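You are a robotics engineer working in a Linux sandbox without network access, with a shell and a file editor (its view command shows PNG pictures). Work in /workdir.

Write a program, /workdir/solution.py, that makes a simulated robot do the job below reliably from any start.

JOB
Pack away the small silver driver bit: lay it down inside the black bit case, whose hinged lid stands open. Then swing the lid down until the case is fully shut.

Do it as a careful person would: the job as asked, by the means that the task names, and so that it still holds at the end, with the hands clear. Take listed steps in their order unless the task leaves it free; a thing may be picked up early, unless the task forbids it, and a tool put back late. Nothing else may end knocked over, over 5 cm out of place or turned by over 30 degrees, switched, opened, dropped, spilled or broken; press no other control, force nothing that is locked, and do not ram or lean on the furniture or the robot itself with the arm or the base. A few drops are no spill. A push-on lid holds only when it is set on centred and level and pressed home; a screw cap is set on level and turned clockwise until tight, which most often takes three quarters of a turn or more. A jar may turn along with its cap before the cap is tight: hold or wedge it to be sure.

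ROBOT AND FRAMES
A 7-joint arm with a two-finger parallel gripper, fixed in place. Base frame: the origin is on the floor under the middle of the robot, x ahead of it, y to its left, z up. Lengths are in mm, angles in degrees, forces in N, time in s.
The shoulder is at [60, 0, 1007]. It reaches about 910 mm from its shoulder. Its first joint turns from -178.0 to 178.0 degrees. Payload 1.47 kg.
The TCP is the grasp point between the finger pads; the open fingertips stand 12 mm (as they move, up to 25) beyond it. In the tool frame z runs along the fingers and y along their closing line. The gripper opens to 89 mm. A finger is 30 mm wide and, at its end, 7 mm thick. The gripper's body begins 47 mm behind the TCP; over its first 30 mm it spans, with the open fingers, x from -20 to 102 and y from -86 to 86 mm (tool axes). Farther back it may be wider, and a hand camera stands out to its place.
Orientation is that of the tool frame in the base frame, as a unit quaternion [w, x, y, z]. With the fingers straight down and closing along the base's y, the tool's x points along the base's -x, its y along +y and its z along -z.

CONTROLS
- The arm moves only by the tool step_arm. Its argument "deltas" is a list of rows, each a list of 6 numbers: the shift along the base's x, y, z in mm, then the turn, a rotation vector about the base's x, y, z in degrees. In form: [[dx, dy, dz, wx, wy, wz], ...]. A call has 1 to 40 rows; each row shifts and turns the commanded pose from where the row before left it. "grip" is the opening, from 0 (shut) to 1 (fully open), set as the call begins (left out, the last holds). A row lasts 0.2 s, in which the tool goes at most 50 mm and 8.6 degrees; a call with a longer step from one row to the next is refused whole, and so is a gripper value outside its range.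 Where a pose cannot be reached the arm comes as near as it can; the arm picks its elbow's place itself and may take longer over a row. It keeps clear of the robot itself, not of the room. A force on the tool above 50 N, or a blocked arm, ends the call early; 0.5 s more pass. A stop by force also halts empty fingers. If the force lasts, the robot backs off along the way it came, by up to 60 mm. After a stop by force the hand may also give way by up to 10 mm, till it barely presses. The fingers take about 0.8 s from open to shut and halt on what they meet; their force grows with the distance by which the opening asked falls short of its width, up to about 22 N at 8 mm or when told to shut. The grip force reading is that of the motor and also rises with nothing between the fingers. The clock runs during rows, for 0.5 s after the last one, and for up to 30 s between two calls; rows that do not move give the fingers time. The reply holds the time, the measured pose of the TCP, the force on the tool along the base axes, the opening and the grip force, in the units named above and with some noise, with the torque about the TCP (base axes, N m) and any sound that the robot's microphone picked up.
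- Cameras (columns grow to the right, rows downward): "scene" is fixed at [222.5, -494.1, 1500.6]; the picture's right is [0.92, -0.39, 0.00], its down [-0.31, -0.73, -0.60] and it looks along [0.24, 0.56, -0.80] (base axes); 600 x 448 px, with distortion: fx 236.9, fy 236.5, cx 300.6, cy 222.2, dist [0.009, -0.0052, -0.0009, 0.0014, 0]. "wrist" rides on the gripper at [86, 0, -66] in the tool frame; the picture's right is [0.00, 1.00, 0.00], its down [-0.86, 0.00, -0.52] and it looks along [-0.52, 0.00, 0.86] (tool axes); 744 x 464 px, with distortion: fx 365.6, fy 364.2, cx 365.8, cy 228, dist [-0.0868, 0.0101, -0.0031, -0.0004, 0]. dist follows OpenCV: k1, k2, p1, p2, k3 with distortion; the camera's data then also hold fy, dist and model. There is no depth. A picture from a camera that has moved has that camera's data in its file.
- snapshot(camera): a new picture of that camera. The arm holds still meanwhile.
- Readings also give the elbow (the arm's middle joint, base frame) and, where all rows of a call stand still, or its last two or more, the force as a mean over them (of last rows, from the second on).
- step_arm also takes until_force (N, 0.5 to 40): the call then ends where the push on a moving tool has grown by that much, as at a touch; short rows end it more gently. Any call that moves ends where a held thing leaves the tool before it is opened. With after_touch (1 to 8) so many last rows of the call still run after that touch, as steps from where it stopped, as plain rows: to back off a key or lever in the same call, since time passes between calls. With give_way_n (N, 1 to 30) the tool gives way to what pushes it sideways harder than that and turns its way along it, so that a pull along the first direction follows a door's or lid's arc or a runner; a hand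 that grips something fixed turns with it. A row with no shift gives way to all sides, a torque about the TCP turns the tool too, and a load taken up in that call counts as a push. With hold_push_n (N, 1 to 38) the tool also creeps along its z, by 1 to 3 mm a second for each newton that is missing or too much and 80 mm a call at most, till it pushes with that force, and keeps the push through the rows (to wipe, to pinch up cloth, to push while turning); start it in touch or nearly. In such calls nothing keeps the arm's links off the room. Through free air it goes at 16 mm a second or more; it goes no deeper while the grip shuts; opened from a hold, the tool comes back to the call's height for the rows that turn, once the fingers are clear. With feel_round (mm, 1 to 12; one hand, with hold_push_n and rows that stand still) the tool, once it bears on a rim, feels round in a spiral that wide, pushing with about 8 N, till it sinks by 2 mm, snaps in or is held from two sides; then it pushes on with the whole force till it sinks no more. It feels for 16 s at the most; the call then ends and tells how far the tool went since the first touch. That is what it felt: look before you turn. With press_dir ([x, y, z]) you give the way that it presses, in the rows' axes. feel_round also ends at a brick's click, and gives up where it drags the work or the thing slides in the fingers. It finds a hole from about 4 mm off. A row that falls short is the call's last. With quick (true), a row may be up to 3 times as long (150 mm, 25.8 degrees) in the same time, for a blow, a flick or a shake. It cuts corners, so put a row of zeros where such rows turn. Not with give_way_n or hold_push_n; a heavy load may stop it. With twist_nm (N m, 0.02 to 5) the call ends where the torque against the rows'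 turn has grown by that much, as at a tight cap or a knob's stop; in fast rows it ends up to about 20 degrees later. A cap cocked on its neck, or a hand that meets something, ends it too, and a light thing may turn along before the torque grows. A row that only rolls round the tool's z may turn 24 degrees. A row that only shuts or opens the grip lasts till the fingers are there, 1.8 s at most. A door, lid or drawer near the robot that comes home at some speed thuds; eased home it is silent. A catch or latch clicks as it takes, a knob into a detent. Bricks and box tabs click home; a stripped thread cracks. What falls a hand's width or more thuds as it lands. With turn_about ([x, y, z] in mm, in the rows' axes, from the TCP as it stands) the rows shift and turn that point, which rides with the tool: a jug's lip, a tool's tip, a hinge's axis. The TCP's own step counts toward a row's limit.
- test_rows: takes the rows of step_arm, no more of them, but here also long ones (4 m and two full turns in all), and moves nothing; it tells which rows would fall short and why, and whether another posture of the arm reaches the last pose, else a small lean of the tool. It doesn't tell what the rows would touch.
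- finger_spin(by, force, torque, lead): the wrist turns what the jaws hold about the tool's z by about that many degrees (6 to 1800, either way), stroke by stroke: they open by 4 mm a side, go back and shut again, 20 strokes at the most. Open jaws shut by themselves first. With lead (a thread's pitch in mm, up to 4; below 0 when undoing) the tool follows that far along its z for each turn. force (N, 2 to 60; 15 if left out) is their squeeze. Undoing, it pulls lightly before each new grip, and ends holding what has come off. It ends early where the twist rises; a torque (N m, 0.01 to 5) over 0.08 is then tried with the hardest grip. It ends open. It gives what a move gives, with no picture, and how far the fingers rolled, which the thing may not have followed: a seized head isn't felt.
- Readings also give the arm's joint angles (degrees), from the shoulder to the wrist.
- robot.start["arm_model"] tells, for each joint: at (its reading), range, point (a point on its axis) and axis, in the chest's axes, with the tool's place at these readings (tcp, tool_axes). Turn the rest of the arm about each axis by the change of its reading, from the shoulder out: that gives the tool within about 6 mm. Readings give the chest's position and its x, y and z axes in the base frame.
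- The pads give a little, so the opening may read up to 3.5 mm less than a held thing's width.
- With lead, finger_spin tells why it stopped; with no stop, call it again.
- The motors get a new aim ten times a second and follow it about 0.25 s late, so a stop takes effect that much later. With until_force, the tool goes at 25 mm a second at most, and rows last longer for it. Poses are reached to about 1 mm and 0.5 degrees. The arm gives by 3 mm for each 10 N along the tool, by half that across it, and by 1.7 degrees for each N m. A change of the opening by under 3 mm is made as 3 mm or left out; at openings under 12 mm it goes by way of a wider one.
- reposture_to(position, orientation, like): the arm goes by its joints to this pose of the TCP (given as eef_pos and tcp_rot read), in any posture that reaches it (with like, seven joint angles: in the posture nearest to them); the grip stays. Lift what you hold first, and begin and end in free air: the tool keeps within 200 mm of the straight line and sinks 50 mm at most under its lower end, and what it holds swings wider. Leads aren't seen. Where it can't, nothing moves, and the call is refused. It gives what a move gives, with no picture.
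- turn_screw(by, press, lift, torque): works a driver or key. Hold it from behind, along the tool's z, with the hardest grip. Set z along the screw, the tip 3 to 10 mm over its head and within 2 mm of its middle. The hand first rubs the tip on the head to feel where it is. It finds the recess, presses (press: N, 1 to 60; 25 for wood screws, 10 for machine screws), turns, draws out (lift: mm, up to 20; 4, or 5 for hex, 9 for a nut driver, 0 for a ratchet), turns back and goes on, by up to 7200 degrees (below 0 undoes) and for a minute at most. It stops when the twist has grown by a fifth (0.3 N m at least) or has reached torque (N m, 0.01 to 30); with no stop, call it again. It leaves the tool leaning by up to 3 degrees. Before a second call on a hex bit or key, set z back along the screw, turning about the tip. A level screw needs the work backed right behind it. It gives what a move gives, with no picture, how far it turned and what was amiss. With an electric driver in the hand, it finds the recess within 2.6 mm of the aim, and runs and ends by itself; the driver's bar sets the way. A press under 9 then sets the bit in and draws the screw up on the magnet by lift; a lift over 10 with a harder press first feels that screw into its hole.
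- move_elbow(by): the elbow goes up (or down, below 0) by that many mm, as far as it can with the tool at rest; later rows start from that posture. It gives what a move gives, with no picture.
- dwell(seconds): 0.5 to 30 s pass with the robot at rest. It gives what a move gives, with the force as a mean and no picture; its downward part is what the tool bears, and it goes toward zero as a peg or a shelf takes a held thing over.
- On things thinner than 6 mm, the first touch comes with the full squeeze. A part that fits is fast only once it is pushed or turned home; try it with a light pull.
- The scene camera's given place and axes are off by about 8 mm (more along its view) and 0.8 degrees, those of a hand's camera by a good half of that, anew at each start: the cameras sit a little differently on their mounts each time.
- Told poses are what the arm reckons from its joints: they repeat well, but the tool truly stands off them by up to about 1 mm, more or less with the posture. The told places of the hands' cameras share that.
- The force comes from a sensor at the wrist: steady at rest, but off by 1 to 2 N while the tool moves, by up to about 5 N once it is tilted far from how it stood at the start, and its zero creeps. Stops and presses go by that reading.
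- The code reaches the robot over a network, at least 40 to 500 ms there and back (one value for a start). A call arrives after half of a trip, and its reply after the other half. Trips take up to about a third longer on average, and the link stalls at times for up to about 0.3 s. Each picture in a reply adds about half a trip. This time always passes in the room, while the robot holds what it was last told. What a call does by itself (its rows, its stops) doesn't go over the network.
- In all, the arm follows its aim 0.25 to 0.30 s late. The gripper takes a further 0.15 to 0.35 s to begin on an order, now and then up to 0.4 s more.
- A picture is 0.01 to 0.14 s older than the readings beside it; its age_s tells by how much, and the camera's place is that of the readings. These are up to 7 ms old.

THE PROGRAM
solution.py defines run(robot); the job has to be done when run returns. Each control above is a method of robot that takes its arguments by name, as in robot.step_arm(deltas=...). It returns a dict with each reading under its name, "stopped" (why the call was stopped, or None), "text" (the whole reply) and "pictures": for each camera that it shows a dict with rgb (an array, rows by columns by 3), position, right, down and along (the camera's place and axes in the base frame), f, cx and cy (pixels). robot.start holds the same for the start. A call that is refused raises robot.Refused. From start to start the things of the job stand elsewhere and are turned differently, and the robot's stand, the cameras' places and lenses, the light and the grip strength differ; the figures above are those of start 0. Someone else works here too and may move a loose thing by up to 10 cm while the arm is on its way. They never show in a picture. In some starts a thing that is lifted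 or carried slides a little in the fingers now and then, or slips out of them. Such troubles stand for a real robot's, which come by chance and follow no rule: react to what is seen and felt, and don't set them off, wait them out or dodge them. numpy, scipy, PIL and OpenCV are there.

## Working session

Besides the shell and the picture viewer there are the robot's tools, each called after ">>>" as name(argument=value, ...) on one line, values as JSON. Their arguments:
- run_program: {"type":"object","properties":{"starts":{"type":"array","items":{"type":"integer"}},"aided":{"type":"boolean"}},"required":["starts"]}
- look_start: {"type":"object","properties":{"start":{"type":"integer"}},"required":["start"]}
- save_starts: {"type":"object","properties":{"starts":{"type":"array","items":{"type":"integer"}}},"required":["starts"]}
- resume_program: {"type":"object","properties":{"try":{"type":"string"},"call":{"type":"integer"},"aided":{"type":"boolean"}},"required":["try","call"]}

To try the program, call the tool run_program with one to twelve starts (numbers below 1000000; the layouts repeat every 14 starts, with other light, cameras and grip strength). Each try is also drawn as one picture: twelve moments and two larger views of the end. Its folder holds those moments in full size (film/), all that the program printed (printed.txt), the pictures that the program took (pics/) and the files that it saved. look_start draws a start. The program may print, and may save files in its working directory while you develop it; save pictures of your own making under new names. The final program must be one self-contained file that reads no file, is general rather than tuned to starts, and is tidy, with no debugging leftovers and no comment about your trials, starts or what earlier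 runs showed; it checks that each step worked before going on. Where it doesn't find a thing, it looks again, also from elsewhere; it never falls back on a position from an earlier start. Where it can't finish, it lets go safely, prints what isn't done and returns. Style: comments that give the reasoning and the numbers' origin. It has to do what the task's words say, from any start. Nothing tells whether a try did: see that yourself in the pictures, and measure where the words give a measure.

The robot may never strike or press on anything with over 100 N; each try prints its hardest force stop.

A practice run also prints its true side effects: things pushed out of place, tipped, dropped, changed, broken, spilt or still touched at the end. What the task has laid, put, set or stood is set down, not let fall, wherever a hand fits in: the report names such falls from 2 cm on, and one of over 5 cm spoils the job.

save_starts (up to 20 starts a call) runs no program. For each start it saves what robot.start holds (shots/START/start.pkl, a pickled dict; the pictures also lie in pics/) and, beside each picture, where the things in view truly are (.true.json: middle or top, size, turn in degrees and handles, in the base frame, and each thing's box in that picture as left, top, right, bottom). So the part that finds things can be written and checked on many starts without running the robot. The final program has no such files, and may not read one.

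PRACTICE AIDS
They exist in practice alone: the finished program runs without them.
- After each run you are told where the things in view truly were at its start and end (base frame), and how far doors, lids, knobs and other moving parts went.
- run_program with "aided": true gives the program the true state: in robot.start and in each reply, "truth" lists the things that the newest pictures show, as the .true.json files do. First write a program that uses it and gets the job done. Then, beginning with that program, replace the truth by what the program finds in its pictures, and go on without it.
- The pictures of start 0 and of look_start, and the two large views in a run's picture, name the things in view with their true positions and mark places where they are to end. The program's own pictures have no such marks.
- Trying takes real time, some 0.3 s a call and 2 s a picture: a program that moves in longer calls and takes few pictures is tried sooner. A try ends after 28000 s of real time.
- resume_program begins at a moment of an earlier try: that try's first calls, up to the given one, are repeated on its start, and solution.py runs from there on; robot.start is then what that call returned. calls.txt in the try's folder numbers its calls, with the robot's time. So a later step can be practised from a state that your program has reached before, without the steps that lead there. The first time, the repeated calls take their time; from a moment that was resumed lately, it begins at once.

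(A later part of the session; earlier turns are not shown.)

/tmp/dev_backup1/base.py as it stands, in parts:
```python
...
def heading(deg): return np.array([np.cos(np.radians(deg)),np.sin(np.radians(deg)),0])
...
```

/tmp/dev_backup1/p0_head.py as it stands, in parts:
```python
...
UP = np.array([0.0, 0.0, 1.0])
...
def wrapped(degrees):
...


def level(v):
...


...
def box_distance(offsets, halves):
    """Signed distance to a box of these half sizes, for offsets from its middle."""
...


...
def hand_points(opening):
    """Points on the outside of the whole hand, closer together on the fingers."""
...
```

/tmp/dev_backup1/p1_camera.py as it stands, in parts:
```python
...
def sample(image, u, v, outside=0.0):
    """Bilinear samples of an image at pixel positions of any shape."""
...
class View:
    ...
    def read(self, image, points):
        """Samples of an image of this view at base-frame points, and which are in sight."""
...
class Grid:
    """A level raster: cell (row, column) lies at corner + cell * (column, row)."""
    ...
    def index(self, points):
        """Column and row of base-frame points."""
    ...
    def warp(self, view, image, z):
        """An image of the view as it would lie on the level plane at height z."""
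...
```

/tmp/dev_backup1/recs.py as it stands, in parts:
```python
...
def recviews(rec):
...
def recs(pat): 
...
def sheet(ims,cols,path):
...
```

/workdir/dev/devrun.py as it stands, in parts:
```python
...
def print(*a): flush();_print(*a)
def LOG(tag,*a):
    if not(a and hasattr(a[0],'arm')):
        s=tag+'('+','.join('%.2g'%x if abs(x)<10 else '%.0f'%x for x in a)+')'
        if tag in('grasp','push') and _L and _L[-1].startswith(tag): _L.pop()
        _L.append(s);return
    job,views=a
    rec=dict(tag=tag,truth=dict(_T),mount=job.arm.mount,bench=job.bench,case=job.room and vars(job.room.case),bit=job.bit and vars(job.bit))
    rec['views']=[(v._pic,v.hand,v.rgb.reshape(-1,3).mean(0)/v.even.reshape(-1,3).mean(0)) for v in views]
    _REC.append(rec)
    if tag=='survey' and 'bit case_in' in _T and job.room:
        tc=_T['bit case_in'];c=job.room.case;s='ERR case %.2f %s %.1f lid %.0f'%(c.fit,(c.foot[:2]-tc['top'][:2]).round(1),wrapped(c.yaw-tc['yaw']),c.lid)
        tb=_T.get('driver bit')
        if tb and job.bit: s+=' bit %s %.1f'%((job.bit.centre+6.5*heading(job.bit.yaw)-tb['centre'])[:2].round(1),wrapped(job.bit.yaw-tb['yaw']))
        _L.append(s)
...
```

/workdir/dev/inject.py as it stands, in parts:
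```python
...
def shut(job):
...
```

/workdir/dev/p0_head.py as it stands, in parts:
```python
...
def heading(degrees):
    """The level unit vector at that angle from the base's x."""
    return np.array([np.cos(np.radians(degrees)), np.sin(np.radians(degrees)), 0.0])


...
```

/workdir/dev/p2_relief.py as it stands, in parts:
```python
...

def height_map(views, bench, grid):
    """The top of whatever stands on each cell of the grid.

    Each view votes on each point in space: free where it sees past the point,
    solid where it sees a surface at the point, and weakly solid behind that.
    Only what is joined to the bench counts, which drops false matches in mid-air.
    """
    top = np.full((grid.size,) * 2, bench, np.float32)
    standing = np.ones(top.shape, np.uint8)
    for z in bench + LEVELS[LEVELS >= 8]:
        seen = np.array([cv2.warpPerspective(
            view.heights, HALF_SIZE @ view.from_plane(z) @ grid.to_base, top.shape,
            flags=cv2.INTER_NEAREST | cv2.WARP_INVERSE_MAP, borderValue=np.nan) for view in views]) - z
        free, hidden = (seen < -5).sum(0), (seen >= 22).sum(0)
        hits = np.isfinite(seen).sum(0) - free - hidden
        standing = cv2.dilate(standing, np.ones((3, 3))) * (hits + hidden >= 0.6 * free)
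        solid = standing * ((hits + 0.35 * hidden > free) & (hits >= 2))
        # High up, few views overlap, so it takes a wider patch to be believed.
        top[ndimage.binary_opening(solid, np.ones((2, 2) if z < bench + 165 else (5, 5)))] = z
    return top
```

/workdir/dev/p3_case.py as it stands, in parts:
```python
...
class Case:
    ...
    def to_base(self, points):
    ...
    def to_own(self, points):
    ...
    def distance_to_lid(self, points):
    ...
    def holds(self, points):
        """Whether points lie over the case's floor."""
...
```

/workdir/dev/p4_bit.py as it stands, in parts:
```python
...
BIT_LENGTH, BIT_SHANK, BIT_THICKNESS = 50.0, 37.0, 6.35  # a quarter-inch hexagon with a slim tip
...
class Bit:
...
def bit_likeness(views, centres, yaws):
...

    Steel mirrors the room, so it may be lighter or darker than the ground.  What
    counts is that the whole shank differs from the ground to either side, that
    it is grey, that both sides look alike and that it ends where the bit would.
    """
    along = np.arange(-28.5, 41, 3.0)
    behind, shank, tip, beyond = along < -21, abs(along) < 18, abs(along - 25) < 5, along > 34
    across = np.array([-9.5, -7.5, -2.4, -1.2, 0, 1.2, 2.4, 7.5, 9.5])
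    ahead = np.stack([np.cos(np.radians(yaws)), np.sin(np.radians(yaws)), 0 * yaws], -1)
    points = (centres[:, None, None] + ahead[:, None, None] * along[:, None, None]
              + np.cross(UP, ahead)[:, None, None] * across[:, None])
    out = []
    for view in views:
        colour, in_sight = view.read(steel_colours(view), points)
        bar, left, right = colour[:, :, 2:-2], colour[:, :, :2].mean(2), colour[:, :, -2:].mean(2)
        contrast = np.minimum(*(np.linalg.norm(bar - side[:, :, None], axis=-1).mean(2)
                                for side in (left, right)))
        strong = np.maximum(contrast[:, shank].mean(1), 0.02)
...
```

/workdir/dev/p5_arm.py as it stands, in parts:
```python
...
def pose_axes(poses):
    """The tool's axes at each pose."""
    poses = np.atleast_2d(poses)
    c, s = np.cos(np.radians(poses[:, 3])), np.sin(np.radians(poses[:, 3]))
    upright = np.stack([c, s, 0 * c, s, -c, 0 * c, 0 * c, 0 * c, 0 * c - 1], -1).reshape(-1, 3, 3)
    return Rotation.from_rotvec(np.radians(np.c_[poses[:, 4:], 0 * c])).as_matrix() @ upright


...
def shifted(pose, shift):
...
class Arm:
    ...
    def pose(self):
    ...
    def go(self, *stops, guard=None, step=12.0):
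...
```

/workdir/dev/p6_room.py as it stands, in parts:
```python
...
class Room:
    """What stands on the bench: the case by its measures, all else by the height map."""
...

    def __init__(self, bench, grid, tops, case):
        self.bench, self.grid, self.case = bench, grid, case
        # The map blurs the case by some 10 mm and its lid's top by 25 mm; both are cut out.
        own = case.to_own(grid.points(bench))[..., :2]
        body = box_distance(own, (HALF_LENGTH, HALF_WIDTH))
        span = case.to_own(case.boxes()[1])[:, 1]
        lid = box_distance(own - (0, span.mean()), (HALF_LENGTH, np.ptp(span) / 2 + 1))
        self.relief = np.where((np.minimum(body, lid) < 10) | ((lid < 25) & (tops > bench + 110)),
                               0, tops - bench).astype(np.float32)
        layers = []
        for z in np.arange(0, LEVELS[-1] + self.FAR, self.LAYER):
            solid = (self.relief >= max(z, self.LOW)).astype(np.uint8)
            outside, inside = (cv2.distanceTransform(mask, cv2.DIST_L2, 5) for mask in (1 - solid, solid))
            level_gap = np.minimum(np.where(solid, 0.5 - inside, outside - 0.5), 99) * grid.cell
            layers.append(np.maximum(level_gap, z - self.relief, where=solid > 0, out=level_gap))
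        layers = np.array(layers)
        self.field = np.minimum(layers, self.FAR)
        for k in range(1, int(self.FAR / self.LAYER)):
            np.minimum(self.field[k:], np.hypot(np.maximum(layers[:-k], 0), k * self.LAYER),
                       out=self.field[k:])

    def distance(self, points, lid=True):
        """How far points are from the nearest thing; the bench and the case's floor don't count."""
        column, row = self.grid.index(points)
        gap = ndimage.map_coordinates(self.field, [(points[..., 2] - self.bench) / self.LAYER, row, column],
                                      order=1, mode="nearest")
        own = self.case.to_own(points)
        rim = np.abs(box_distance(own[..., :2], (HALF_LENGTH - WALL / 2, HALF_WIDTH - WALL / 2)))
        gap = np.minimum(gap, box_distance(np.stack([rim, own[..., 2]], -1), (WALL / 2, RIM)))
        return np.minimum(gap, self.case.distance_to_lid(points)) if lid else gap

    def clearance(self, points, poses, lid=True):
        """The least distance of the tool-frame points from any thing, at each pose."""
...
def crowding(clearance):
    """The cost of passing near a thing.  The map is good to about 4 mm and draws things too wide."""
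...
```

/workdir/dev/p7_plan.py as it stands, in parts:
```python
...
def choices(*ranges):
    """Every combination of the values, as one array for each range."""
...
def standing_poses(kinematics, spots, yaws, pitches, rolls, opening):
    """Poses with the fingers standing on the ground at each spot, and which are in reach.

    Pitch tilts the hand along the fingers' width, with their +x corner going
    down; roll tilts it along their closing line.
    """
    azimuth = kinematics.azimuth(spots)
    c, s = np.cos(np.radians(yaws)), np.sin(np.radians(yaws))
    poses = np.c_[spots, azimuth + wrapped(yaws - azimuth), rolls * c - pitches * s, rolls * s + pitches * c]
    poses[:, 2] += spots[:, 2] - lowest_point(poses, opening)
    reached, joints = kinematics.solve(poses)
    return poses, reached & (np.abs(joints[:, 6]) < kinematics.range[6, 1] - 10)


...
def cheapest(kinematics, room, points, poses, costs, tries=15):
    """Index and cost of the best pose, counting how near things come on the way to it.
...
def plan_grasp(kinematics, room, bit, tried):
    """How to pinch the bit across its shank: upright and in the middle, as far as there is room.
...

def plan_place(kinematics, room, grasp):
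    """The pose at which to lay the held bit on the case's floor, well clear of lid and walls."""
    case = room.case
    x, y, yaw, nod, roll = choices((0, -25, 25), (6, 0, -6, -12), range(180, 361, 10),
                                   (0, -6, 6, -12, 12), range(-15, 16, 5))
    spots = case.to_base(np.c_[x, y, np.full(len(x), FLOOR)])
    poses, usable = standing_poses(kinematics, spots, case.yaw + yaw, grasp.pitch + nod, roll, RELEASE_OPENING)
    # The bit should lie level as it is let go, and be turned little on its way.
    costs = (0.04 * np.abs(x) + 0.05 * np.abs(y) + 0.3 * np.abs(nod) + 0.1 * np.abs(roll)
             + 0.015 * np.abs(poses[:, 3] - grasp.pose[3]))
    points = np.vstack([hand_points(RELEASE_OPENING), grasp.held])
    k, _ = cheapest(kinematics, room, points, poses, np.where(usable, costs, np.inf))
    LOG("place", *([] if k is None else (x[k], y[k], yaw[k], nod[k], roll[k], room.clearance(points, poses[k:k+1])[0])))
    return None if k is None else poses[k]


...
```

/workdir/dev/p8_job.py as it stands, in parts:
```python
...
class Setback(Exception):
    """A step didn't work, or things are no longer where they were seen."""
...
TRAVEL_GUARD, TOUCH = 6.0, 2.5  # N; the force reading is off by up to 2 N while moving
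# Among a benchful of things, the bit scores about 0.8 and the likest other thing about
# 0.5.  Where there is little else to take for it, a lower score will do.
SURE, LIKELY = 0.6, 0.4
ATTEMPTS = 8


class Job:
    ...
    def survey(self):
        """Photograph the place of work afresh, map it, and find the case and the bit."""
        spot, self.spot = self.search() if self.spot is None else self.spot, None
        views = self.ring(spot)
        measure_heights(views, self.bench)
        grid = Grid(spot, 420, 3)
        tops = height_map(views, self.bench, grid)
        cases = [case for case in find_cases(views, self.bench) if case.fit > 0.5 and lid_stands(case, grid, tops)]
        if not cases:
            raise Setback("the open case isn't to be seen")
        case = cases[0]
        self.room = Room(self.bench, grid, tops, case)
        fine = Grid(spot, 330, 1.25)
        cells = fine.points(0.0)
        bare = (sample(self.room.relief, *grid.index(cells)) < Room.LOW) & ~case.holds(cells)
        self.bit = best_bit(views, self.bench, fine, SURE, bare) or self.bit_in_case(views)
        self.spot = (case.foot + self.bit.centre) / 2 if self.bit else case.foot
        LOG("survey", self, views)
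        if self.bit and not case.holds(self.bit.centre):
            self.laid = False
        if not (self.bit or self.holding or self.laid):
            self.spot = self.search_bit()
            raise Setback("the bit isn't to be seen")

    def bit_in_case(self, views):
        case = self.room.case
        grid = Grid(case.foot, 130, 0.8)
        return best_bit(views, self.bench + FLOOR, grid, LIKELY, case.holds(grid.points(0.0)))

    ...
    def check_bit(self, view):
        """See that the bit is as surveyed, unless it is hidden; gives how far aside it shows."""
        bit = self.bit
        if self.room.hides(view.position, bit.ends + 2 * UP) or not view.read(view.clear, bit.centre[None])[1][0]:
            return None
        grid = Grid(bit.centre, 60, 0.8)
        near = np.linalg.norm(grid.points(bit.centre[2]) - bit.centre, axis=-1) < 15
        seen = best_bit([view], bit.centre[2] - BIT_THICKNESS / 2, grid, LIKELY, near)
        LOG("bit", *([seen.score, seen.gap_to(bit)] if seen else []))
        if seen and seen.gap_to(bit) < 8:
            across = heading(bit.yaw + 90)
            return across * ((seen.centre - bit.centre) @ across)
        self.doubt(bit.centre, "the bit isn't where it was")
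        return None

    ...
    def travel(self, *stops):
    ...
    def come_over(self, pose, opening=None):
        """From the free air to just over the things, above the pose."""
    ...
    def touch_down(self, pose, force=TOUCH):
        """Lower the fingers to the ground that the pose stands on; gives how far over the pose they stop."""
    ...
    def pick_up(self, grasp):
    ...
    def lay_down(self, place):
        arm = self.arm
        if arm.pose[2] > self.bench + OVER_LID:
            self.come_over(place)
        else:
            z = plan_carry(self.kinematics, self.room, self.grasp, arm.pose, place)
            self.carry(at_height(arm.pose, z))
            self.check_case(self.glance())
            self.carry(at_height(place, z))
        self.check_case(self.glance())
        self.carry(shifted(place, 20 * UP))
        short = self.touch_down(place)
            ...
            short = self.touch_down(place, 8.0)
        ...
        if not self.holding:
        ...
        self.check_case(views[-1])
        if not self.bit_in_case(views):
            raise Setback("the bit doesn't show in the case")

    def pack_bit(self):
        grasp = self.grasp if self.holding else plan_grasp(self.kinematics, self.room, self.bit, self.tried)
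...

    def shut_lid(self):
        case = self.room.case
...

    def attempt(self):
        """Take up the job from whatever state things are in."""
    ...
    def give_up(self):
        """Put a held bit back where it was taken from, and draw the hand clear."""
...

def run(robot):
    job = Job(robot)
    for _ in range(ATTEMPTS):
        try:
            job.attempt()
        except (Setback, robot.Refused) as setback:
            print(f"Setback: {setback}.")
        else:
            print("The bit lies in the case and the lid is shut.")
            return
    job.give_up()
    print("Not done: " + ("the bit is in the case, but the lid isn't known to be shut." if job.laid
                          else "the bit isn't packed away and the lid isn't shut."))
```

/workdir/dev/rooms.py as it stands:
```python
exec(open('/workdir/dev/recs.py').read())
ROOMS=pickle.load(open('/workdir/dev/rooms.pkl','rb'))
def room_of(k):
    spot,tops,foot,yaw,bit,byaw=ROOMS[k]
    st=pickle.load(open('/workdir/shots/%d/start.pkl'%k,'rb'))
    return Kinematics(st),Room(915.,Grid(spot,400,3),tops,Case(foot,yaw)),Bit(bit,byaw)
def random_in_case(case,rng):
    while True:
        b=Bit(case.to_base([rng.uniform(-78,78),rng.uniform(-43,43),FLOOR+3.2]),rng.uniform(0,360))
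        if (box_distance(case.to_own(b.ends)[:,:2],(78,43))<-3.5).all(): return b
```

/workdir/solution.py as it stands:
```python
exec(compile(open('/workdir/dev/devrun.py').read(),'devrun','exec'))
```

```bash
cd /workdir/dev; python - <<'E'
def sub(f,a,b):
    s=open(f).read(); assert s.count(a)==1,(f,a,s.count(a)); open(f,'w').write(s.replace(a,b))
sub('p6_room.py','''        gap = np.minimum(gap, box_distance(np.stack([rim, own[..., 2]], -1), (WALL / 2, RIM)))
        return np.minimum(gap, self.case.distance_to_lid(points)) if lid else gap
''','''        exact = box_distance(np.stack([rim, own[..., 2]], -1), (WALL / 2, RIM))
        if lid:
            exact = np.minimum(exact, self.case.distance_to_lid(points))
        # Unlike things in the map, the case isn't drawn too wide: any overlap with it is a deep one.
        return np.minimum(gap, np.where(exact > 0, exact, -self.FAR))
''')
E
cat > /tmp/a.py <<'E'
exec(open('/workdir/dev/rooms.py').read())
L={}
def LOG(t,*a): L[t]=a
def ends(K,room,bit):
    side,x,pitch=choices((90,270),(0,-6,6,-9,9,-11.5,11.5),range(-28,29,7))
    hx=np.array([heading(bit.yaw+s) for s in side])
    spots=bit.ends.mean(0)-UP*3.2-hx*(x*np.cos(np.radians(pitch)))[:,None]
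    poses,us=standing_poses(K,spots,bit.yaw+side,pitch,0*pitch,62.)
    us&=(15-x*np.sign(pitch))*np.sin(np.radians(abs(pitch)))<1.7
    k,c=cheapest(K,room,hand_points(62.),poses,np.where(us,0.05*x**2+0.1*abs(pitch),np.inf))
    return None if k is None else (x[k],pitch[k],round(c))
def drag(K,room,bit):
    yaw,along,beyond,pitch,roll=choices(range(0,360,15),(-14,0,14),(7,4,1),(-28,-21,-14,-7,7,14,21,28),(0,-10,10))
    hx=np.array([heading(s) for s in yaw])
    spots=bit.centre+np.outer(along,heading(bit.yaw))+UP*3.2-hx*(np.sign(pitch)*(15*np.cos(np.radians(pitch))-beyond))[:,None]
    poses,us=standing_poses(K,spots,yaw,pitch,roll,0.)
    k,c=cheapest(K,room,hand_points(0.),poses,np.where(us,(7-beyond)+0.1*abs(pitch)+.2*abs(roll),np.inf))
    return None if k is None else (beyond[k],pitch[k],round(c))
rng=np.random.default_rng(1);n=0;ok=np.zeros(4)
for k in (0,3,6,8):
    K,room,bit=room_of(k)
    for _ in range(12):
        b=random_in_case(room.case,rng);L.clear();g=plan_grasp(K,room,b,[]);e=ends(K,room,b) ;d=None if g else drag(K,room,b)
        n+=1;ok+=[g is not None,e is not None,bool(g or e),bool(g or d)]
        if not g or L['grasp'][-1]>20: print(k,room.case.to_own(b.centre)[:2].round(),round(wrapped(b.yaw-room.case.yaw)),np.round(L.get('grasp',[0])[-1]),np.array(e),np.array(d))
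print(ok,n)
E
time python /tmp/a.py
```

```text
0 [51. -8.] 161 28.0 None None
0 [  3. -33.] -173 0 None [ 1.  7. 18.]
0 [-68.  12.] -90 0 None [ 1. -7. 27.]
0 [-52. -11.] 77 27.0 None None
0 [57. 11.] -105 0 None [ 7. -7.  8.]
3 [ 1. 25.] -177 0 None [ 7. 28. 29.]
3 [53. -9.] 68 32.0 None None
3 [-22.  12.] -146 31.0 None None
3 [39. -5.] 152 22.0 None None
3 [56. 20.] -66 0 None [ 7. 28. 14.]
3 [-33.  24.] 167 0 None [ 7. 28. 18.]
6 [43.  3.] -19 35.0 None None
6 [ 34. -19.] 169 31.0 None None
6 [ 16. -21.] -144 27.0 None None
6 [-11.  16.] 177 0 None [ 7. 28.  8.]
6 [ 60. -16.] 129 51.0 None None
6 [-57. -10.] -117 44.0 None None
6 [27. 17.] 180 0 None [ 7. 28.  9.]
6 [ 40. -37.] -179 0 None None
8 [-36.   7.] -161 0 None [ 7. 14.  5.]
8 [-36. -19.] -154 28.0 None None
8 [-45.  24.] 9 0 None [ 7. 21. 26.]
8 [-51.  -1.] 44 22.0 None None
8 [-53.  -5.] 67 28.0 None None
8 [ 21. -10.] 152 25.0 [11.5  7.  28. ] None
[37.  1. 37. 47.] 48
real	1m22.043s
user	1m20.525s
sys	0m0.299s
```

```bash
cd /workdir/dev; python - <<'E'
def sub(f,a,b):
    s=open(f).read(); assert s.count(a)==1,(f,a,s.count(a)); open(f,'w').write(s.replace(a,b))
sub('p2_relief.py','''def height_map(views, bench, grid):''','''def pale_map(views, bench, grid):
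    """Where the grid's cells look pale in most views: bench, and not the floor beyond its edge."""
    pale = sum(grid.warp(view, (view.even.mean(2) > 0.5) * view.clear, bench) for view in views)
    return np.float32(pale > 0.5 * sum(grid.warp(view, view.clear, bench) for view in views))


def height_map(views, bench, grid):''')
sub('p6_room.py','''    def __init__(self, bench, grid, tops, case):
        self.bench, self.grid, self.case = bench, grid, case
''','''    def __init__(self, bench, grid, tops, pale, case):
        self.bench, self.grid, self.pale, self.case = bench, grid, pale, case
''')
sub('p7_plan.py','''def plan_place(''','''def plan_drag(kinematics, room, bit):
    """The poses between which to drag a bit out of a tight place, or None.

    The corner of the shut, pitched fingers presses on one end of the shank, a little
    beyond its axis.  The goal is the roomiest spot nearby that isn't at the bench's edge.
    """
    yaw, along, beyond, pitch, roll = choices(range(0, 360, 15), (-14, 0, 14), (7, 4, 1),
                                              (-28, -21, -14, -7, 7, 14, 21, 28), (0, -10, 10))
    to_corner = np.sign(pitch) * (15 * np.cos(np.radians(pitch)) - beyond)
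    touched = bit.centre + UP * BIT_THICKNESS / 2 + np.outer(along, heading(bit.yaw))
    poses, usable = standing_poses(kinematics, touched - to_corner[:, None] * heading(yaw), yaw, pitch, roll, 0.0)
    costs = 7 - beyond + 3 * (along == 0) + 0.1 * np.abs(pitch) + 0.2 * np.abs(roll)
    points = hand_points(0.0)
    k, _ = cheapest(kinematics, room, points, poses, np.where(usable, costs, np.inf))
    if k is None:
        return None
    circle = heading(np.arange(0, 360, 22.5))
    best, least = None, np.inf
    for shift in np.vstack([length * circle for length in (25, 40, 55)]):
        goal = touched[k] + shift
        route = kinematics.route(poses[k], shifted(poses[k], shift), step=5)
        on_bench = sample(room.pale, *room.grid.index(goal + 20 * circle)).min() > 0.5
        if route is not None and (room.case.holds(goal) if room.case.holds(bit.centre) else on_bench):
            # A pinching hand is about 27 mm wide to each side low down, and 60 mm higher up.
            space = room.distance(goal + np.vstack([27 * circle + 10 * UP, 60 * circle + 65 * UP])).mean()
            cost = crowding(room.clearance(points, route[2:]).min()) - 3 * space
            if cost < least:
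                best, least = (poses[k], route[-1]), cost
                LOG("drag", yaw[k], along[k], beyond[k], pitch[k], roll[k], *shift[:2], cost)
    return best


def plan_place(''')
sub('p7_plan.py','''    c, s = np.cos(np.radians(yaws)), np.sin(np.radians(yaws))
    poses = np.c_[spots, azimuth + wrapped(yaws - azimuth), rolls''','''    c, s, _ = heading(yaws).T
    poses = np.c_[spots, azimuth + wrapped(yaws - azimuth), rolls''')
sub('p0_head.py','''    """The level unit vector at that angle from the base's x."""
    return np.array([np.cos(np.radians(degrees)), np.sin(np.radians(degrees)), 0.0])
''','''    """The level unit vector at that angle (or each of those angles) from the base's x."""
    angle = np.radians(degrees)
    return np.stack([np.cos(angle), np.sin(angle), 0 * angle], -1)
''')
sub('p4_bit.py','''    ahead = np.stack([np.cos(np.radians(yaws)), np.sin(np.radians(yaws)), 0 * yaws], -1)
''','''    ahead = heading(yaws)
''')
sub('p5_arm.py','''    c, s = np.cos(np.radians(poses[:, 3])), np.sin(np.radians(poses[:, 3]))
''','''    c, s, _ = heading(poses[:, 3]).T
''')
sub('p8_job.py','Room(self.bench, grid, tops, case)','Room(self.bench, grid, tops, pale_map(views, self.bench, grid), case)')
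sub('p8_job.py','''# Among a benchful of things, the bit scores about 0.8 and the likest other thing about
# 0.5.  Where there is little else to take for it, a lower score will do.
SURE, LIKELY = 0.6, 0.4
ATTEMPTS = 8
''','''# The least scores for the bit.  In the open it scores about 0.8; the edges of other things
# reach about 0.55, marks on the case's floor 0.45.  Where it is expected, less will do.
ON_BENCH, IN_CASE, EXPECTED = 0.63, 0.5, 0.4
ATTEMPTS = 10
''')
s=open('p8_job.py').read()
s=s.replace('SURE','ON_BENCH').replace('grid, LIKELY, near','grid, EXPECTED, near')
open('p8_job.py','w').write(s)
sub('p8_job.py','self.bit_in_case(views)\n        self.spot','self.bit_in_case(views, IN_CASE)\n        self.spot')
sub('p8_job.py','def bit_in_case(self, views):','def bit_in_case(self, views, least_score):')
sub('p8_job.py','grid, LIKELY, case.holds','grid, least_score, case.holds')
sub('p8_job.py','if not self.bit_in_case(views):','if not self.bit_in_case(views, EXPECTED):')
a=s=open('p8_job.py').read()
i,j=s.index('    def pack_bit(self):'),s.index('    def shut_lid(self):')
s=s[:i]+'''    def drag_out(self, start, goal):
        self.tried.append(start)
        self.come_over(start, 0.0)
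        self.travel(shifted(start, 20 * UP))
        short = self.touch_down(start)
        LOG("touch", short)
        if short < 4.5:
            press = (self.arm.pose[2] - start[2] - 1.2) * UP  # the arm gives 0.3 mm for each newton
            self.arm.go(shifted(start, press), shifted(goal, press), guard=12.0, step=4)

    def pack_bit(self):
        """Lay the bit in the case.  One that has fallen in is taken up and laid anew."""
        kinematics, room, bit = self.kinematics, self.room, self.bit
        if self.holding:
            grasp = self.grasp
        elif sum(np.linalg.norm(level(pose[:3] - bit.centre)) < 20 for pose in self.tried) % 3 < 2:
            grasp = plan_grasp(kinematics, room, bit, self.tried)
        else:  # two grasps have failed at this spot
            grasp = None
        place = grasp and plan_place(kinematics, room, grasp)
        if place is not None:
            if not self.holding:
                self.pick_up(grasp)
            self.lay_down(place)
            return
        if self.holding:
            raise Setback("there is no room for the hand in the case")
        drag = plan_drag(kinematics, room, bit)
        if room.case.holds(bit.centre) and (drag is None or len(self.tried) > 5):
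            print("The bit has slipped into the case, where the fingers can't take it up again.")
            self.laid = True
            return
        if drag is not None:
            self.drag_out(*drag)
        raise Setback("the bit lay too near to something to be pinched")

'''+s[j:]
i=s.index('def run(robot):')
s=s[:i]+'''def run(robot):
    job, setbacks = Job(robot), []
    while len(setbacks) < ATTEMPTS:
        try:
            job.attempt()
        except (Setback, robot.Refused) as setback:
            print(f"Setback: {setback}.")
            setbacks.append(str(setback))
            if setbacks[-4:] == 4 * setbacks[-1:]:  # the same again and again
                break
        else:
            print("The bit lies in the case and the lid is shut.")
            return
    job.give_up()
    print("Not done: " + ("the bit is in the case, but the lid isn't known to be shut." if job.laid
                          else "the bit isn't packed away and the lid isn't shut."))
'''
open('p8_job.py','w').write(s)
sub('devrun.py',"('grasp','push')","('grasp','push','drag')")
sub('rooms.py',"tops,Case(foot,yaw))","tops,np.ones_like(tops),Case(foot,yaw))")
E
cat > /tmp/a.py <<'E'
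exec(open('/workdir/dev/rooms.py').read())
ims=[]
for d,R in list(recs('01[67]_*'))[:10]:
    r=[r for r in R if r['tag']=='survey'][0];V=recviews(r);c=Case(**r['case']);b=Bit(**r['bit'])
    g=Grid((c.foot+b.centre)/2,420,3);p=pale_map(V,r['bench'],g)
    im=cv2.cvtColor(np.uint8(p*255),cv2.COLOR_GRAY2BGR);u,v=g.index(b.centre);cv2.circle(im,(int(u),int(v)),3,(0,0,255),-1);ims.append(im[::-1])
sheet(ims,5,'/tmp/o.png')
L={}
def LOG(t,*a): L[t]=a
K,room,bit=room_of(3)
for own,yaw in (((1,25),183),((56,20),-66),((3,-33),7),((0,-62),0),((97,0),90),((0,80),0)):
    b=Bit(room.case.to_base([*own,3.2+4*(abs(own[0])<80 and abs(own[1])<45)]),room.case.yaw+yaw);t=time.time();L.clear()
    d=plan_drag(K,room,b);print(own,np.round(L.get('drag',[]),1),d and (room.case.to_own(d[1][:3])-room.case.to_own(d[0][:3])).round(),round(time.time()-t,1))
E
time python /tmp/a.py
```

```text
(1, 25) [] None 2.0
(56, 20) [195.    0.    7.   28.   10.  -28.3  28.3 -55.8] [-34. -21.   0.] 2.4
(3, -33) [195.   14.    1.    7.    0.    9.6  23.1 -62.7] [-20.  15.   0.] 2.5
(0, -62) [ 195.    14.     1.    -7.     0.   -50.8  -21.  -112.4] [  9. -54.   0.] 2.5
(97, 0) [105.  -14.    1.    7.    0.  -50.8 -21.  -76.9] [  9. -54.   0.] 2.3
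(0, 80) [] None 1.8
real	0m15.752s
user	0m15.760s
sys	0m0.432s
```

View /tmp/o.png

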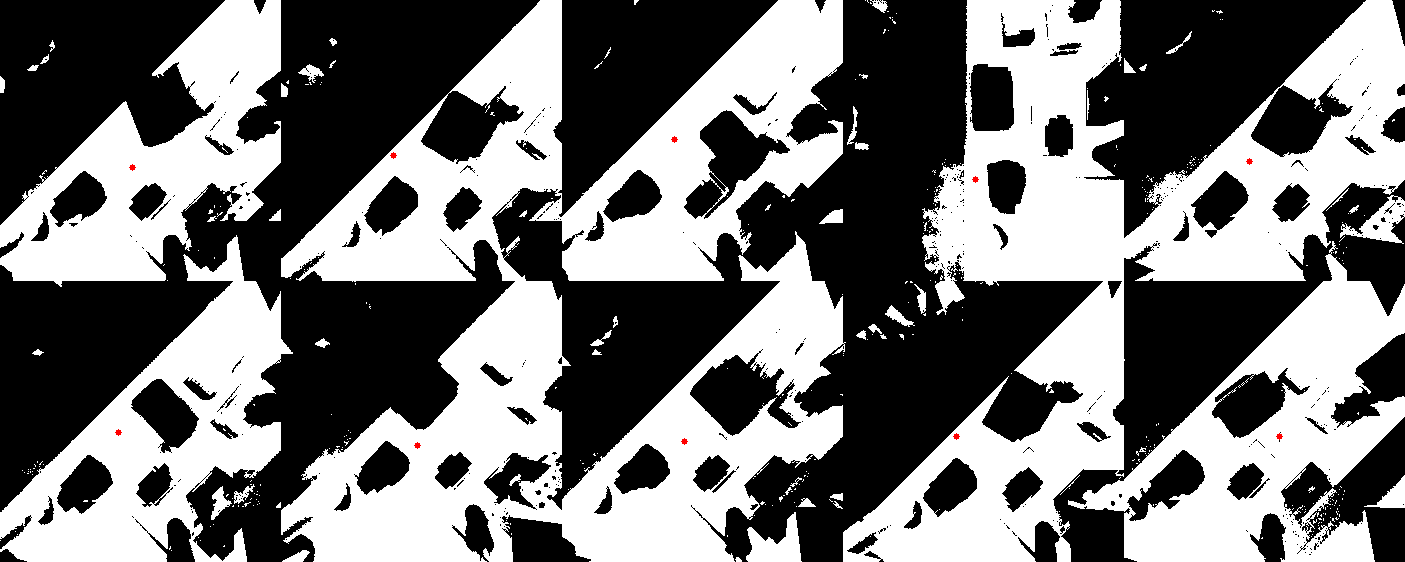

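```bash
cd /workdir/dev; python - <<'E'
def sub(f,a,b):
    s=open(f).read(); assert s.count(a)==1,(f,a,s.count(a)); open(f,'w').write(s.replace(a,b))
sub('p2_relief.py','(view.even.mean(2) > 0.5)','(view.even.mean(2) > 0.62)')
sub('p7_plan.py','(-28, -21, -14, -7, 7, 14, 21, 28), (0, -10, 10))','(-35, -25, -15, -7, 7, 15, 25, 35), (0, -10, 10))')
sub('p7_plan.py','costs = 7 - beyond + 3 * (along == 0)','costs = 2 * (7 - beyond) + 3 * (along == 0)')
E
cat > injspec.py <<'E'
SPEC={0:('slip',lambda d,z:d<6),1:('slip',lambda d,z:d<10),8:('slip',lambda d,z:d<-25),9:('slip',lambda d,z:d<-14),12:('slip',lambda d,z:d<-14),13:('slip',lambda d,z:d<8)}
E
```

```text
(no output)
```

>>> run_program(starts=[126,127,134,135,138,139], aided=true)

```text
start 126: the program ran to its end; ended at 251 s after 90 calls; force stops 0; side effects: none; picture: runs/019_start126/film.png
truly, at the start (base frame, mm): driver bit middle [582.0, -453.0, 918.0], turned 85.0 degrees; bit case top [490.0, -371.0, 919.0], turned 37.0 degrees; bit case lid middle [456.0, -326.0, 1016.0], turned to 90.1 degrees (shut 0.0, open 105.0); spray trigger middle [167.0, -625.0, 1155.0], turned to -0.0 degrees (shut 0.0, open 20.0); battery pack middle [290.0, -561.0, 990.0], turned -140.0 degrees; pack five release button middle [331.0, -527.0, 982.0], slid to -0.0 (shut 0.0, open 4.0); pack four release button middle [321.0, -522.0, 948.0], slid to -0.0 (shut 0.0, open 4.0); spray bottle middle [140.0, -652.0, 1062.0], turned -135.0 degrees; battery pack middle [286.0, -562.0, 940.0], turned -131.0 degrees
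truly, at the end (base frame, mm): bit case lid middle [491.0, -372.0, 972.0], turned to -0.0 degrees (shut 0.0, open 105.0); pack five release button middle [331.0, -527.0, 982.0], slid to -0.0 (shut 0.0, open 4.0); spray trigger middle [167.0, -625.0, 1155.0], turned to -0.0 degrees (shut 0.0, open 20.0); battery pack middle [290.0, -561.0, 990.0], turned -140.0 degrees; bit case middle [490.0, -371.0, 940.0], turned 37.0 degrees; pack four release button middle [321.0, -522.0, 948.0], slid to -0.0 (shut 0.0, open 4.0); battery pack middle [286.0, -562.0, 940.0], turned -131.0 degrees; battery charger middle [492.0, -555.0, 944.0], turned -135.0 degrees
truly, parts that move: bit case lid turns from 0 (shut) to 105 (open) degrees: 90.1 at the start, -0 to 90.1 on the way, -0 at the end; spray trigger turns from 0 (shut) to 20 (open) degrees: -0 at the start, -0 to -0 on the way, -0 at the end; pack five release button slides from 0 (shut) to 4 (open) mm: -0 at the start, -0 to -0 on the way, -0 at the end; pack four release button slides from 0 (shut) to 4 (open) mm: -0 at the start, -0 to -0 on the way, -0 at the end; router switch slides from 0 (shut) to 12 (open) mm: 0 at the start, 0 to 0 on the way, 0 at the end; pack one release button slides from 0 (shut) to 4 (open) mm: -0 at the start, -0 to -0 on the way, -0 at the end; router bit turns from 0 (shut) to 360 (open) degrees: 0 at the start, 0 to 0 on the way, 0 at the end
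scores(0.89,0.55) scores(0.83,0.49) ERR case 0.78 [0.7 1.1] -0.1 lid 90 bit [0.6 1.8] -0.8
INJECT 0 ['slip']
grasp(20,0,0,0,7,0,1.1) place(0,6,300,6,0,8.4) scores(0.9) bit(0.9,1.5) scores(0.7) bit(0.7,3.8) touch(0.47) width(6.6)
SLIP at [  8. -53.  95.]
   [40 t=107.6] MOVED driver bit [540.0, -405.0, 1010.0] 23.0 -> [569.0, -444.0, 918.0] 154.0 tcp [531.2, -407.7, 1033.6]
Setback: the bit has slipped out.
scores(0.82,0.49) ERR case 0.78 [0.6 1. ] -0.1 lid 90 bit [0.8 2.2] 0.5 grasp(20,0,0,0,7,0,1.2) place(0,6,240,6,0,8.4) scores(0.89) bit(0.89,0.9) scores(0.88) bit(0.88,2.2) touch(-0.016) width(6.2) case(0.69,2) lay(1.1,6.2) case(0.61,2.6) scores(0.8,0.37) push(0,0,18,0) case(0.67,1.5) [84 heard: click] lid(-0.41) shut(0.87,0.12)
The bit lies in the case and the lid is shut.

start 127: the program ran to its end; ended at 259 s after 91 calls; force stops 0; side effects: none; picture: runs/019_start127/film.png
truly, at the start (base frame, mm): driver bit middle [423.0, -462.0, 918.0], turned -7.0 degrees; bit case top [517.0, -375.0, 919.0], turned -23.0 degrees; bit case lid middle [539.0, -323.0, 1016.0], turned to 90.1 degrees (shut 0.0, open 105.0)
truly, at the end (base frame, mm): bit case lid middle [517.0, -376.0, 972.0], turned to -0.0 degrees (shut 0.0, open 105.0); pack five release button middle [402.0, -527.0, 982.0], slid to -0.0 (shut 0.0, open 4.0); battery pack middle [361.0, -561.0, 990.0], turned -140.0 degrees; pack four release button middle [392.0, -522.0, 948.0], slid to -0.0 (shut 0.0, open 4.0); bit case middle [517.0, -375.0, 940.0], turned -23.0 degrees; battery pack middle [357.0, -562.0, 940.0], turned -131.0 degrees; spray bottle middle [211.0, -652.0, 1062.0], turned -135.0 degrees; battery charger middle [563.0, -554.0, 944.0], turned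 -135.0 degrees
truly, parts that move: bit case lid turns from 0 (shut) to 105 (open) degrees: 90.1 at the start, -0 to 90.1 on the way, -0 at the end; pack five release button slides from 0 (shut) to 4 (open) mm: -0 at the start, -0 to -0 on the way, -0 at the end; pack four release button slides from 0 (shut) to 4 (open) mm: -0 at the start, -0 to -0 on the way, -0 at the end; spray trigger turns from 0 (shut) to 20 (open) degrees: -0 at the start, -0 to -0 on the way, -0 at the end; router switch slides from 0 (shut) to 12 (open) mm: 0 at the start, 0 to 0 on the way, 0 at the end; pack one release button slides from 0 (shut) to 4 (open) mm: -0 at the start, -0 to -0 on the way, -0 at the end
scores(0.85,0.55) scores(0.86,0.53) ERR case 0.79 [-0.7 -1.4] -0.2 lid 90 bit [ 0.1 -0.7] 0.2
INJECT 1 ['slip']
grasp(20,0,12,5,14,0,8.8) place(0,6,290,0,0,9.8) scores(0.84) bit(0.84,1.2) scores(0.79) bit(0.79,3.3) touch(0.93) width(6.3)
SLIP at [-27. -59.  79.]
   [40 t=106.1] MOVED driver bit [476.0, -426.0, 995.0] -43.0 -> [461.0, -440.0, 918.0] -60.0 tcp [471.8, -422.8, 1019.5]
Setback: the bit has slipped out.
scores(0.65,0.51) ERR case 0.79 [-0.7 -1.4] -0.2 lid 90 bit [ 0.8 -1.1] -1.2 grasp(20,180,-12,10,7,-4,25) place(0,6,290,6,0,9.6) scores(0.64) bit(0.64,2) touch(-0.48) width(6.3) case(0.87,2.9) lay(1.8,6.3) case(0.69,3.6) scores(0.77,0.39) push(0,0,17,0) case(0.68,2) [85 heard: click] lid(-0.11) shut(0.88,0.23)
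The bit lies in the case and the lid is shut.

start 134: the program ran to its end; ended at 265 s after 90 calls; force stops 0; side effects: none; picture: runs/019_start134/film.png
truly, at the start (base frame, mm): driver bit middle [621.0, -190.0, 918.0], turned -165.0 degrees; bit case top [671.0, 40.0, 919.0], turned 91.0 degrees; bit case lid middle [614.0, 38.0, 1016.0], turned to 90.1 degrees (shut 0.0, open 105.0); spray trigger middle [660.0, -323.0, 1155.0], turned to -0.0 degrees (shut 0.0, open 20.0); pack five release button middle [707.0, -139.0, 982.0], slid to -0.0 (shut 0.0, open 4.0); battery pack middle [702.0, -192.0, 990.0], turned -95.0 degrees; pack four release button middle [696.0, -142.0, 948.0], slid to -0.0 (shut 0.0, open 4.0); bit case middle [671.0, 40.0, 940.0], turned 91.0 degrees; battery pack middle [700.0, -195.0, 940.0], turned -86.0 degrees; spray bottle middle [660.0, -362.0, 1062.0], turned -90.0 degrees
truly, at the end (base frame, mm): bit case lid middle [672.0, 37.0, 972.0], turned to -0.0 degrees (shut 0.0, open 105.0); spray trigger middle [660.0, -323.0, 1155.0], turned to -0.0 degrees (shut 0.0, open 20.0); pack five release button middle [707.0, -139.0, 982.0], slid to -0.0 (shut 0.0, open 4.0); battery pack middle [702.0, -192.0, 990.0], turned -95.0 degrees; bit case middle [672.0, 37.0, 940.0], turned 91.0 degrees; pack four release button middle [696.0, -142.0, 948.0], slid to -0.0 (shut 0.0, open 4.0); battery pack middle [700.0, -195.0, 940.0], turned -86.0 degrees; spray bottle middle [660.0, -362.0, 1062.0], turned -90.0 degrees
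truly, parts that move: bit case lid turns from 0 (shut) to 105 (open) degrees: 90.1 at the start, -0 to 90.4 on the way, -0 at the end; spray trigger turns from 0 (shut) to 20 (open) degrees: -0 at the start, -0 to -0 on the way, -0 at the end; pack five release button slides from 0 (shut) to 4 (open) mm: -0 at the start, -0 to -0 on the way, -0 at the end; pack four release button slides from 0 (shut) to 4 (open) mm: -0 at the start, -0 to -0 on the way, -0 at the end; router switch slides from 0 (shut) to 12 (open) mm: 0 at the start, 0 to 0 on the way, 0 at the end; pack one release button slides from 0 (shut) to 4 (open) mm: -0 at the start, -0 to -0 on the way, -0 at the end
scores(0.82,0.49) scores(0.81,0.54) ERR case 0.84 [0.3 0.9] 0.4 lid 90 bit [0.2 1.2] -0.2
INJECT 8 ['slip']
grasp(20,0,0,10,7,0,5.4) place(0,6,260,6,0,10) case(0.95,1.4) scores(0.92) bit(0.92,0.9) scores(0.92) bit(0.92,2.7) touch(0.97) width(6.3) case(0.94,1.1)
SLIP at [-59.   9. 185.]
   [40 t=125.3] MOVED driver bit [666.0, -21.0, 1101.0] -48.0 -> [681.0, 4.0, 922.0] -9.0 tcp [664.1, -19.2, 1123.3]
Setback: the bit has slipped out.
scores(0.55,0.42) scores(0.81,0.42) ERR case 0.84 [0.3 0.8] 0.4 lid 90 bit [-2.1  1.6] -0.8 grasp(20,0,0,0,14,-4,8.1) place(0,6,240,0,0,7.8) case(0.54,1.2) scores(0.85) bit(0.85,0.35) touch(-0.25) width(6.3) case(0.41,4.3) case(0.5,3.8) lay(0.75,6.3) case(0.55,3.8) scores(0.75,0.39) push(0,0,18,0) case(0.53,5.5) [84 heard: click] lid(-0.083) shut(0.89,0.046)
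The bit lies in the case and the lid is shut.

start 135: the program ran to its end; ended at 263 s after 90 calls; force stops 0; side effects: none; picture: runs/019_start135/film.png
truly, at the start (base frame, mm): driver bit middle [407.0, -512.0, 918.0], turned -78.0 degrees; bit case top [492.0, -385.0, 919.0], turned -121.0 degrees; bit case lid middle [540.0, -414.0, 1016.0], turned to 90.0 degrees (shut 0.0, open 105.0)
truly, at the end (base frame, mm): bit case lid middle [493.0, -386.0, 972.0], turned to -0.0 degrees (shut 0.0, open 105.0); pack five release button middle [366.0, -562.0, 982.0], slid to -0.0 (shut 0.0, open 4.0); battery pack middle [326.0, -596.0, 990.0], turned -140.0 degrees; bit case middle [493.0, -386.0, 940.0], turned -120.0 degrees; pack four release button middle [356.0, -558.0, 948.0], slid to -0.0 (shut 0.0, open 4.0); battery pack middle [322.0, -598.0, 940.0], turned -131.0 degrees; battery charger middle [527.0, -590.0, 944.0], turned -135.0 degrees
truly, parts that move: bit case lid turns from 0 (shut) to 105 (open) degrees: 90 at the start, -0 to 90.3 on the way, -0 at the end; pack five release button slides from 0 (shut) to 4 (open) mm: -0 at the start, -0 to -0 on the way, -0 at the end; pack four release button slides from 0 (shut) to 4 (open) mm: -0 at the start, -0 to -0 on the way, -0 at the end; spray trigger turns from 0 (shut) to 20 (open) degrees: -0 at the start, -0 to -0 on the way, -0 at the end; router switch slides from 0 (shut) to 12 (open) mm: 0 at the start, 0 to 0 on the way, 0 at the end; pack one release button slides from 0 (shut) to 4 (open) mm: -0 at the start, -0 to -0 on the way, -0 at the end
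scores(0.86,0.5) scores(0.87,0.5) ERR case 0.92 [-0.6  0.4] 0.0 lid 91 bit [ 1.  -0.5] -0.2
INJECT 9 ['slip']
grasp(20,180,0,0,14,0,3.1) place(0,0,250,0,5,8.7) scores(0.89) bit(0.89,1.5) scores(0.53) bit(0.53,2.8) touch(0.6) width(7.2)
SLIP at [ 69.   3. 110.]
   [40 t=113.6] MOVED driver bit [457.0, -444.0, 1025.0] -64.0 -> [463.0, -410.0, 922.0] -116.0 tcp [456.8, -439.7, 1048.5]
Setback: the bit has slipped out.
scores(0.48,0.47) scores(0.87,0.38) ERR case 0.92 [-0.5  0.6] 0.0 lid 91 bit [0.  1.1] -0.8 grasp(15,0,0,5,14,0,26) place(0,6,290,0,0,9.8) case(0.91,1.4) scores(0.89) bit(0.89,0.14) touch(0.03) width(7.2) case(0.86,2.7) case(0.87,2.4) lay(-0.35,7.2) case(0.86,2.2) scores(0.6,0.51) push(0,0,16,6.7) case(0.75,3.1) [84 heard: click] lid(-0.79) shut(0.94,0.41)
The bit lies in the case and the lid is shut.

start 138: the program ran to its end; ended at 338 s after 112 calls; force stops 0; side effects: none; picture: runs/019_start138/film.png
truly, at the start (base frame, mm): driver bit middle [447.0, -461.0, 918.0], turned -35.0 degrees; bit case top [549.0, -340.0, 919.0], turned -46.0 degrees; bit case lid middle [590.0, -300.0, 1016.0], turned to 90.1 degrees (shut 0.0, open 105.0); spray trigger middle [203.0, -589.0, 1155.0], turned to -0.0 degrees (shut 0.0, open 20.0); pack five release button middle [366.0, -492.0, 982.0], slid to -0.0 (shut 0.0, open 4.0); battery pack middle [326.0, -526.0, 990.0], turned -140.0 degrees
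truly, at the end (base frame, mm): bit case lid middle [548.0, -337.0, 972.0], turned to -0.0 degrees (shut 0.0, open 105.0); pack five release button middle [366.0, -492.0, 982.0], slid to -0.0 (shut 0.0, open 4.0); spray trigger middle [203.0, -589.0, 1155.0], turned to -0.0 degrees (shut 0.0, open 20.0); battery pack middle [326.0, -526.0, 990.0], turned -140.0 degrees; pack four release button middle [356.0, -487.0, 948.0], slid to -0.0 (shut 0.0, open 4.0); bit case middle [549.0, -337.0, 940.0], turned -46.0 degrees; battery pack middle [322.0, -527.0, 940.0], turned -131.0 degrees; battery charger middle [527.0, -519.0, 944.0], turned -135.0 degrees
truly, parts that move: bit case lid turns from 0 (shut) to 105 (open) degrees: 90.1 at the start, -0 to 90.8 on the way, -0 at the end; spray trigger turns from 0 (shut) to 20 (open) degrees: -0 at the start, -0 to -0 on the way, -0 at the end; pack five release button slides from 0 (shut) to 4 (open) mm: -0 at the start, -0 to -0 on the way, -0 at the end; pack four release button slides from 0 (shut) to 4 (open) mm: -0 at the start, -0 to -0 on the way, -0 at the end; router switch slides from 0 (shut) to 12 (open) mm: 0 at the start, 0 to 0 on the way, 0 at the end; router bit turns from 0 (shut) to 360 (open) degrees: 0 at the start, 0 to 0 on the way, 0 at the end; pack one release button slides from 0 (shut) to 4 (open) mm: -0 at the start, -0 to -0 on the way, -0 at the end
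scores(0.93,0.5) scores(0.91,0.56) ERR case 0.91 [ 0.3 -0.1] 0.4 lid 90 bit [1.2 0.1] -0.2
INJECT 12 ['slip']
grasp(20,0,0,0,7,0,1.7) place(0,6,300,6,0,8.4) scores(0.87) bit(0.87,0.99) touch(0.87) width(6.5)
SLIP at [  5. -31.  95.]
   [40 t=115.2] MOVED driver bit [530.0, -377.0, 1010.0] -90.0 -> [547.0, -375.0, 922.0] -44.0 tcp [529.6, -369.8, 1033.1]
Setback: the bit has slipped out.
scores(0.48,0.47) scores(0.63,0.46) ERR case 0.90 [0.3 0. ] 0.4 lid 91 bit [-0.6  0.9] -0.8 drag(225,14,7,7,0,-15,37,-68) touch(-1.1)
   [63 t=189.5] MOVED bit case [550.0, -340.0, 940.0] -46.0 -> [548.0, -336.0, 940.0] -46.0 tcp [540.3, -339.6, 951.1]
Setback: the bit lay too near to something to be pinched.
scores(0.51,0.46) scores(0.76,0.34) ERR case 0.86 [-0.   0.3] 0.0 lid 91 bit [-0.5  0.6] -0.5 grasp(15,0,0,0,7,-4,29) place(0,6,300,6,0,8.4) case(0.71,2.2) scores(0.95) bit(0.95,1.2) scores(0.96) bit(0.96,2.9) touch(-0.55) width(6.5) case(0.87,3.1) lay(2,6.5) case(0.88,1.2) scores(0.81,0.4) push(0,30,18,0) case(0.6,6.7) [106 heard: click] lid(-0.38) shut(0.84,0.3)
The bit lies in the case and the lid is shut.

start 139: the program ran to its end; ended at 234 s after 90 calls; force stops 0; side effects: none; picture: runs/019_start139/film.png
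truly, at the start (base frame, mm): driver bit middle [337.0, -402.0, 918.0], turned -17.0 degrees; bit case top [492.0, -314.0, 919.0], turned -121.0 degrees; bit case lid middle [540.0, -343.0, 1016.0], turned to 90.0 degrees (shut 0.0, open 105.0); pack five release button middle [366.0, -492.0, 982.0], slid to -0.0 (shut 0.0, open 4.0); battery pack middle [326.0, -526.0, 990.0], turned -140.0 degrees; spray trigger middle [203.0, -589.0, 1155.0], turned to -0.0 degrees (shut 0.0, open 20.0); bit case middle [492.0, -314.0, 940.0], turned -121.0 degrees; pack four release button middle [357.0, -487.0, 948.0], slid to -0.0 (shut 0.0, open 4.0); battery pack middle [322.0, -527.0, 940.0], turned -131.0 degrees; spray bottle middle [175.0, -617.0, 1062.0], turned -135.0 degrees; battery charger middle [527.0, -519.0, 944.0], turned -135.0 degrees
truly, at the end (base frame, mm): bit case lid middle [492.0, -314.0, 972.0], turned to -0.0 degrees (shut 0.0, open 105.0); spray trigger middle [203.0, -589.0, 1155.0], turned to -0.0 degrees (shut 0.0, open 20.0); pack five release button middle [366.0, -492.0, 982.0], slid to -0.0 (shut 0.0, open 4.0); battery pack middle [326.0, -526.0, 990.0], turned -140.0 degrees; bit case middle [492.0, -314.0, 940.0], turned -121.0 degrees; pack four release button middle [357.0, -487.0, 948.0], slid to -0.0 (shut 0.0, open 4.0); battery pack middle [322.0, -527.0, 940.0], turned -131.0 degrees; battery charger middle [527.0, -519.0, 944.0], turned -135.0 degrees; spray bottle middle [175.0, -617.0, 1062.0], turned -135.0 degrees
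truly, parts that move: bit case lid turns from 0 (shut) to 105 (open) degrees: 90 at the start, -0 to 90 on the way, -0 at the end; pack five release button slides from 0 (shut) to 4 (open) mm: -0 at the start, -0 to -0 on the way, -0 at the end; spray trigger turns from 0 (shut) to 20 (open) degrees: -0 at the start, -0 to -0 on the way, -0 at the end; pack four release button slides from 0 (shut) to 4 (open) mm: -0 at the start, -0 to -0 on the way, -0 at the end; router bit turns from 0 (shut) to 360 (open) degrees: 0 at the start, 0 to 0 on the way, 0 at the end; pack one release button slides from 0 (shut) to 4 (open) mm: -0 at the start, -0 to -0 on the way, -0 at the end; router switch slides from 0 (shut) to 12 (open) mm: 0 at the start, 0 to 0 on the way, 0 at the end
scores(0.73,0.73) scores(0.82,0.52) ERR case 0.94 [-1.7 -0.4] -0.0 lid 91 bit [-0.6 -1.6] -1.5
INJECT 13 ['slip']
grasp(20,180,0,0,7,0,1.7) place(0,0,280,6,0,11) case(0.89,2.3) scores(0.9) bit(0.9,1.8) scores(0.95,0.88) bit(0.95,2.1) touch(1.3) width(6.7) case(0.93,4.1)
SLIP at [ 88. -40.  80.]
   [40 t=99.0] MOVED driver bit [411.0, -369.0, 994.0] -20.0 -> [375.0, -374.0, 918.0] -174.0 tcp [407.1, -367.7, 1018.1]
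Setback: the bit has slipped out.
scores(0.76,0.5) ERR case 0.94 [-1.1 -0.2] -0.1 lid 91 bit [-0.7 -1.1] -1.2 grasp(20,180,0,5,7,0,3.1) place(0,6,250,6,0,10) scores(0.81) bit(0.81,0.95) touch(-0.016) width(6.7) case(0.89,2) lay(1.1,6.4) case(0.88,2.3) scores(0.51,0.45) push(0,0,17,0) case(0.65,4.2) [84 heard: click] lid(-0.51) shut(0.75,0.46)
The bit lies in the case and the lid is shut.
```

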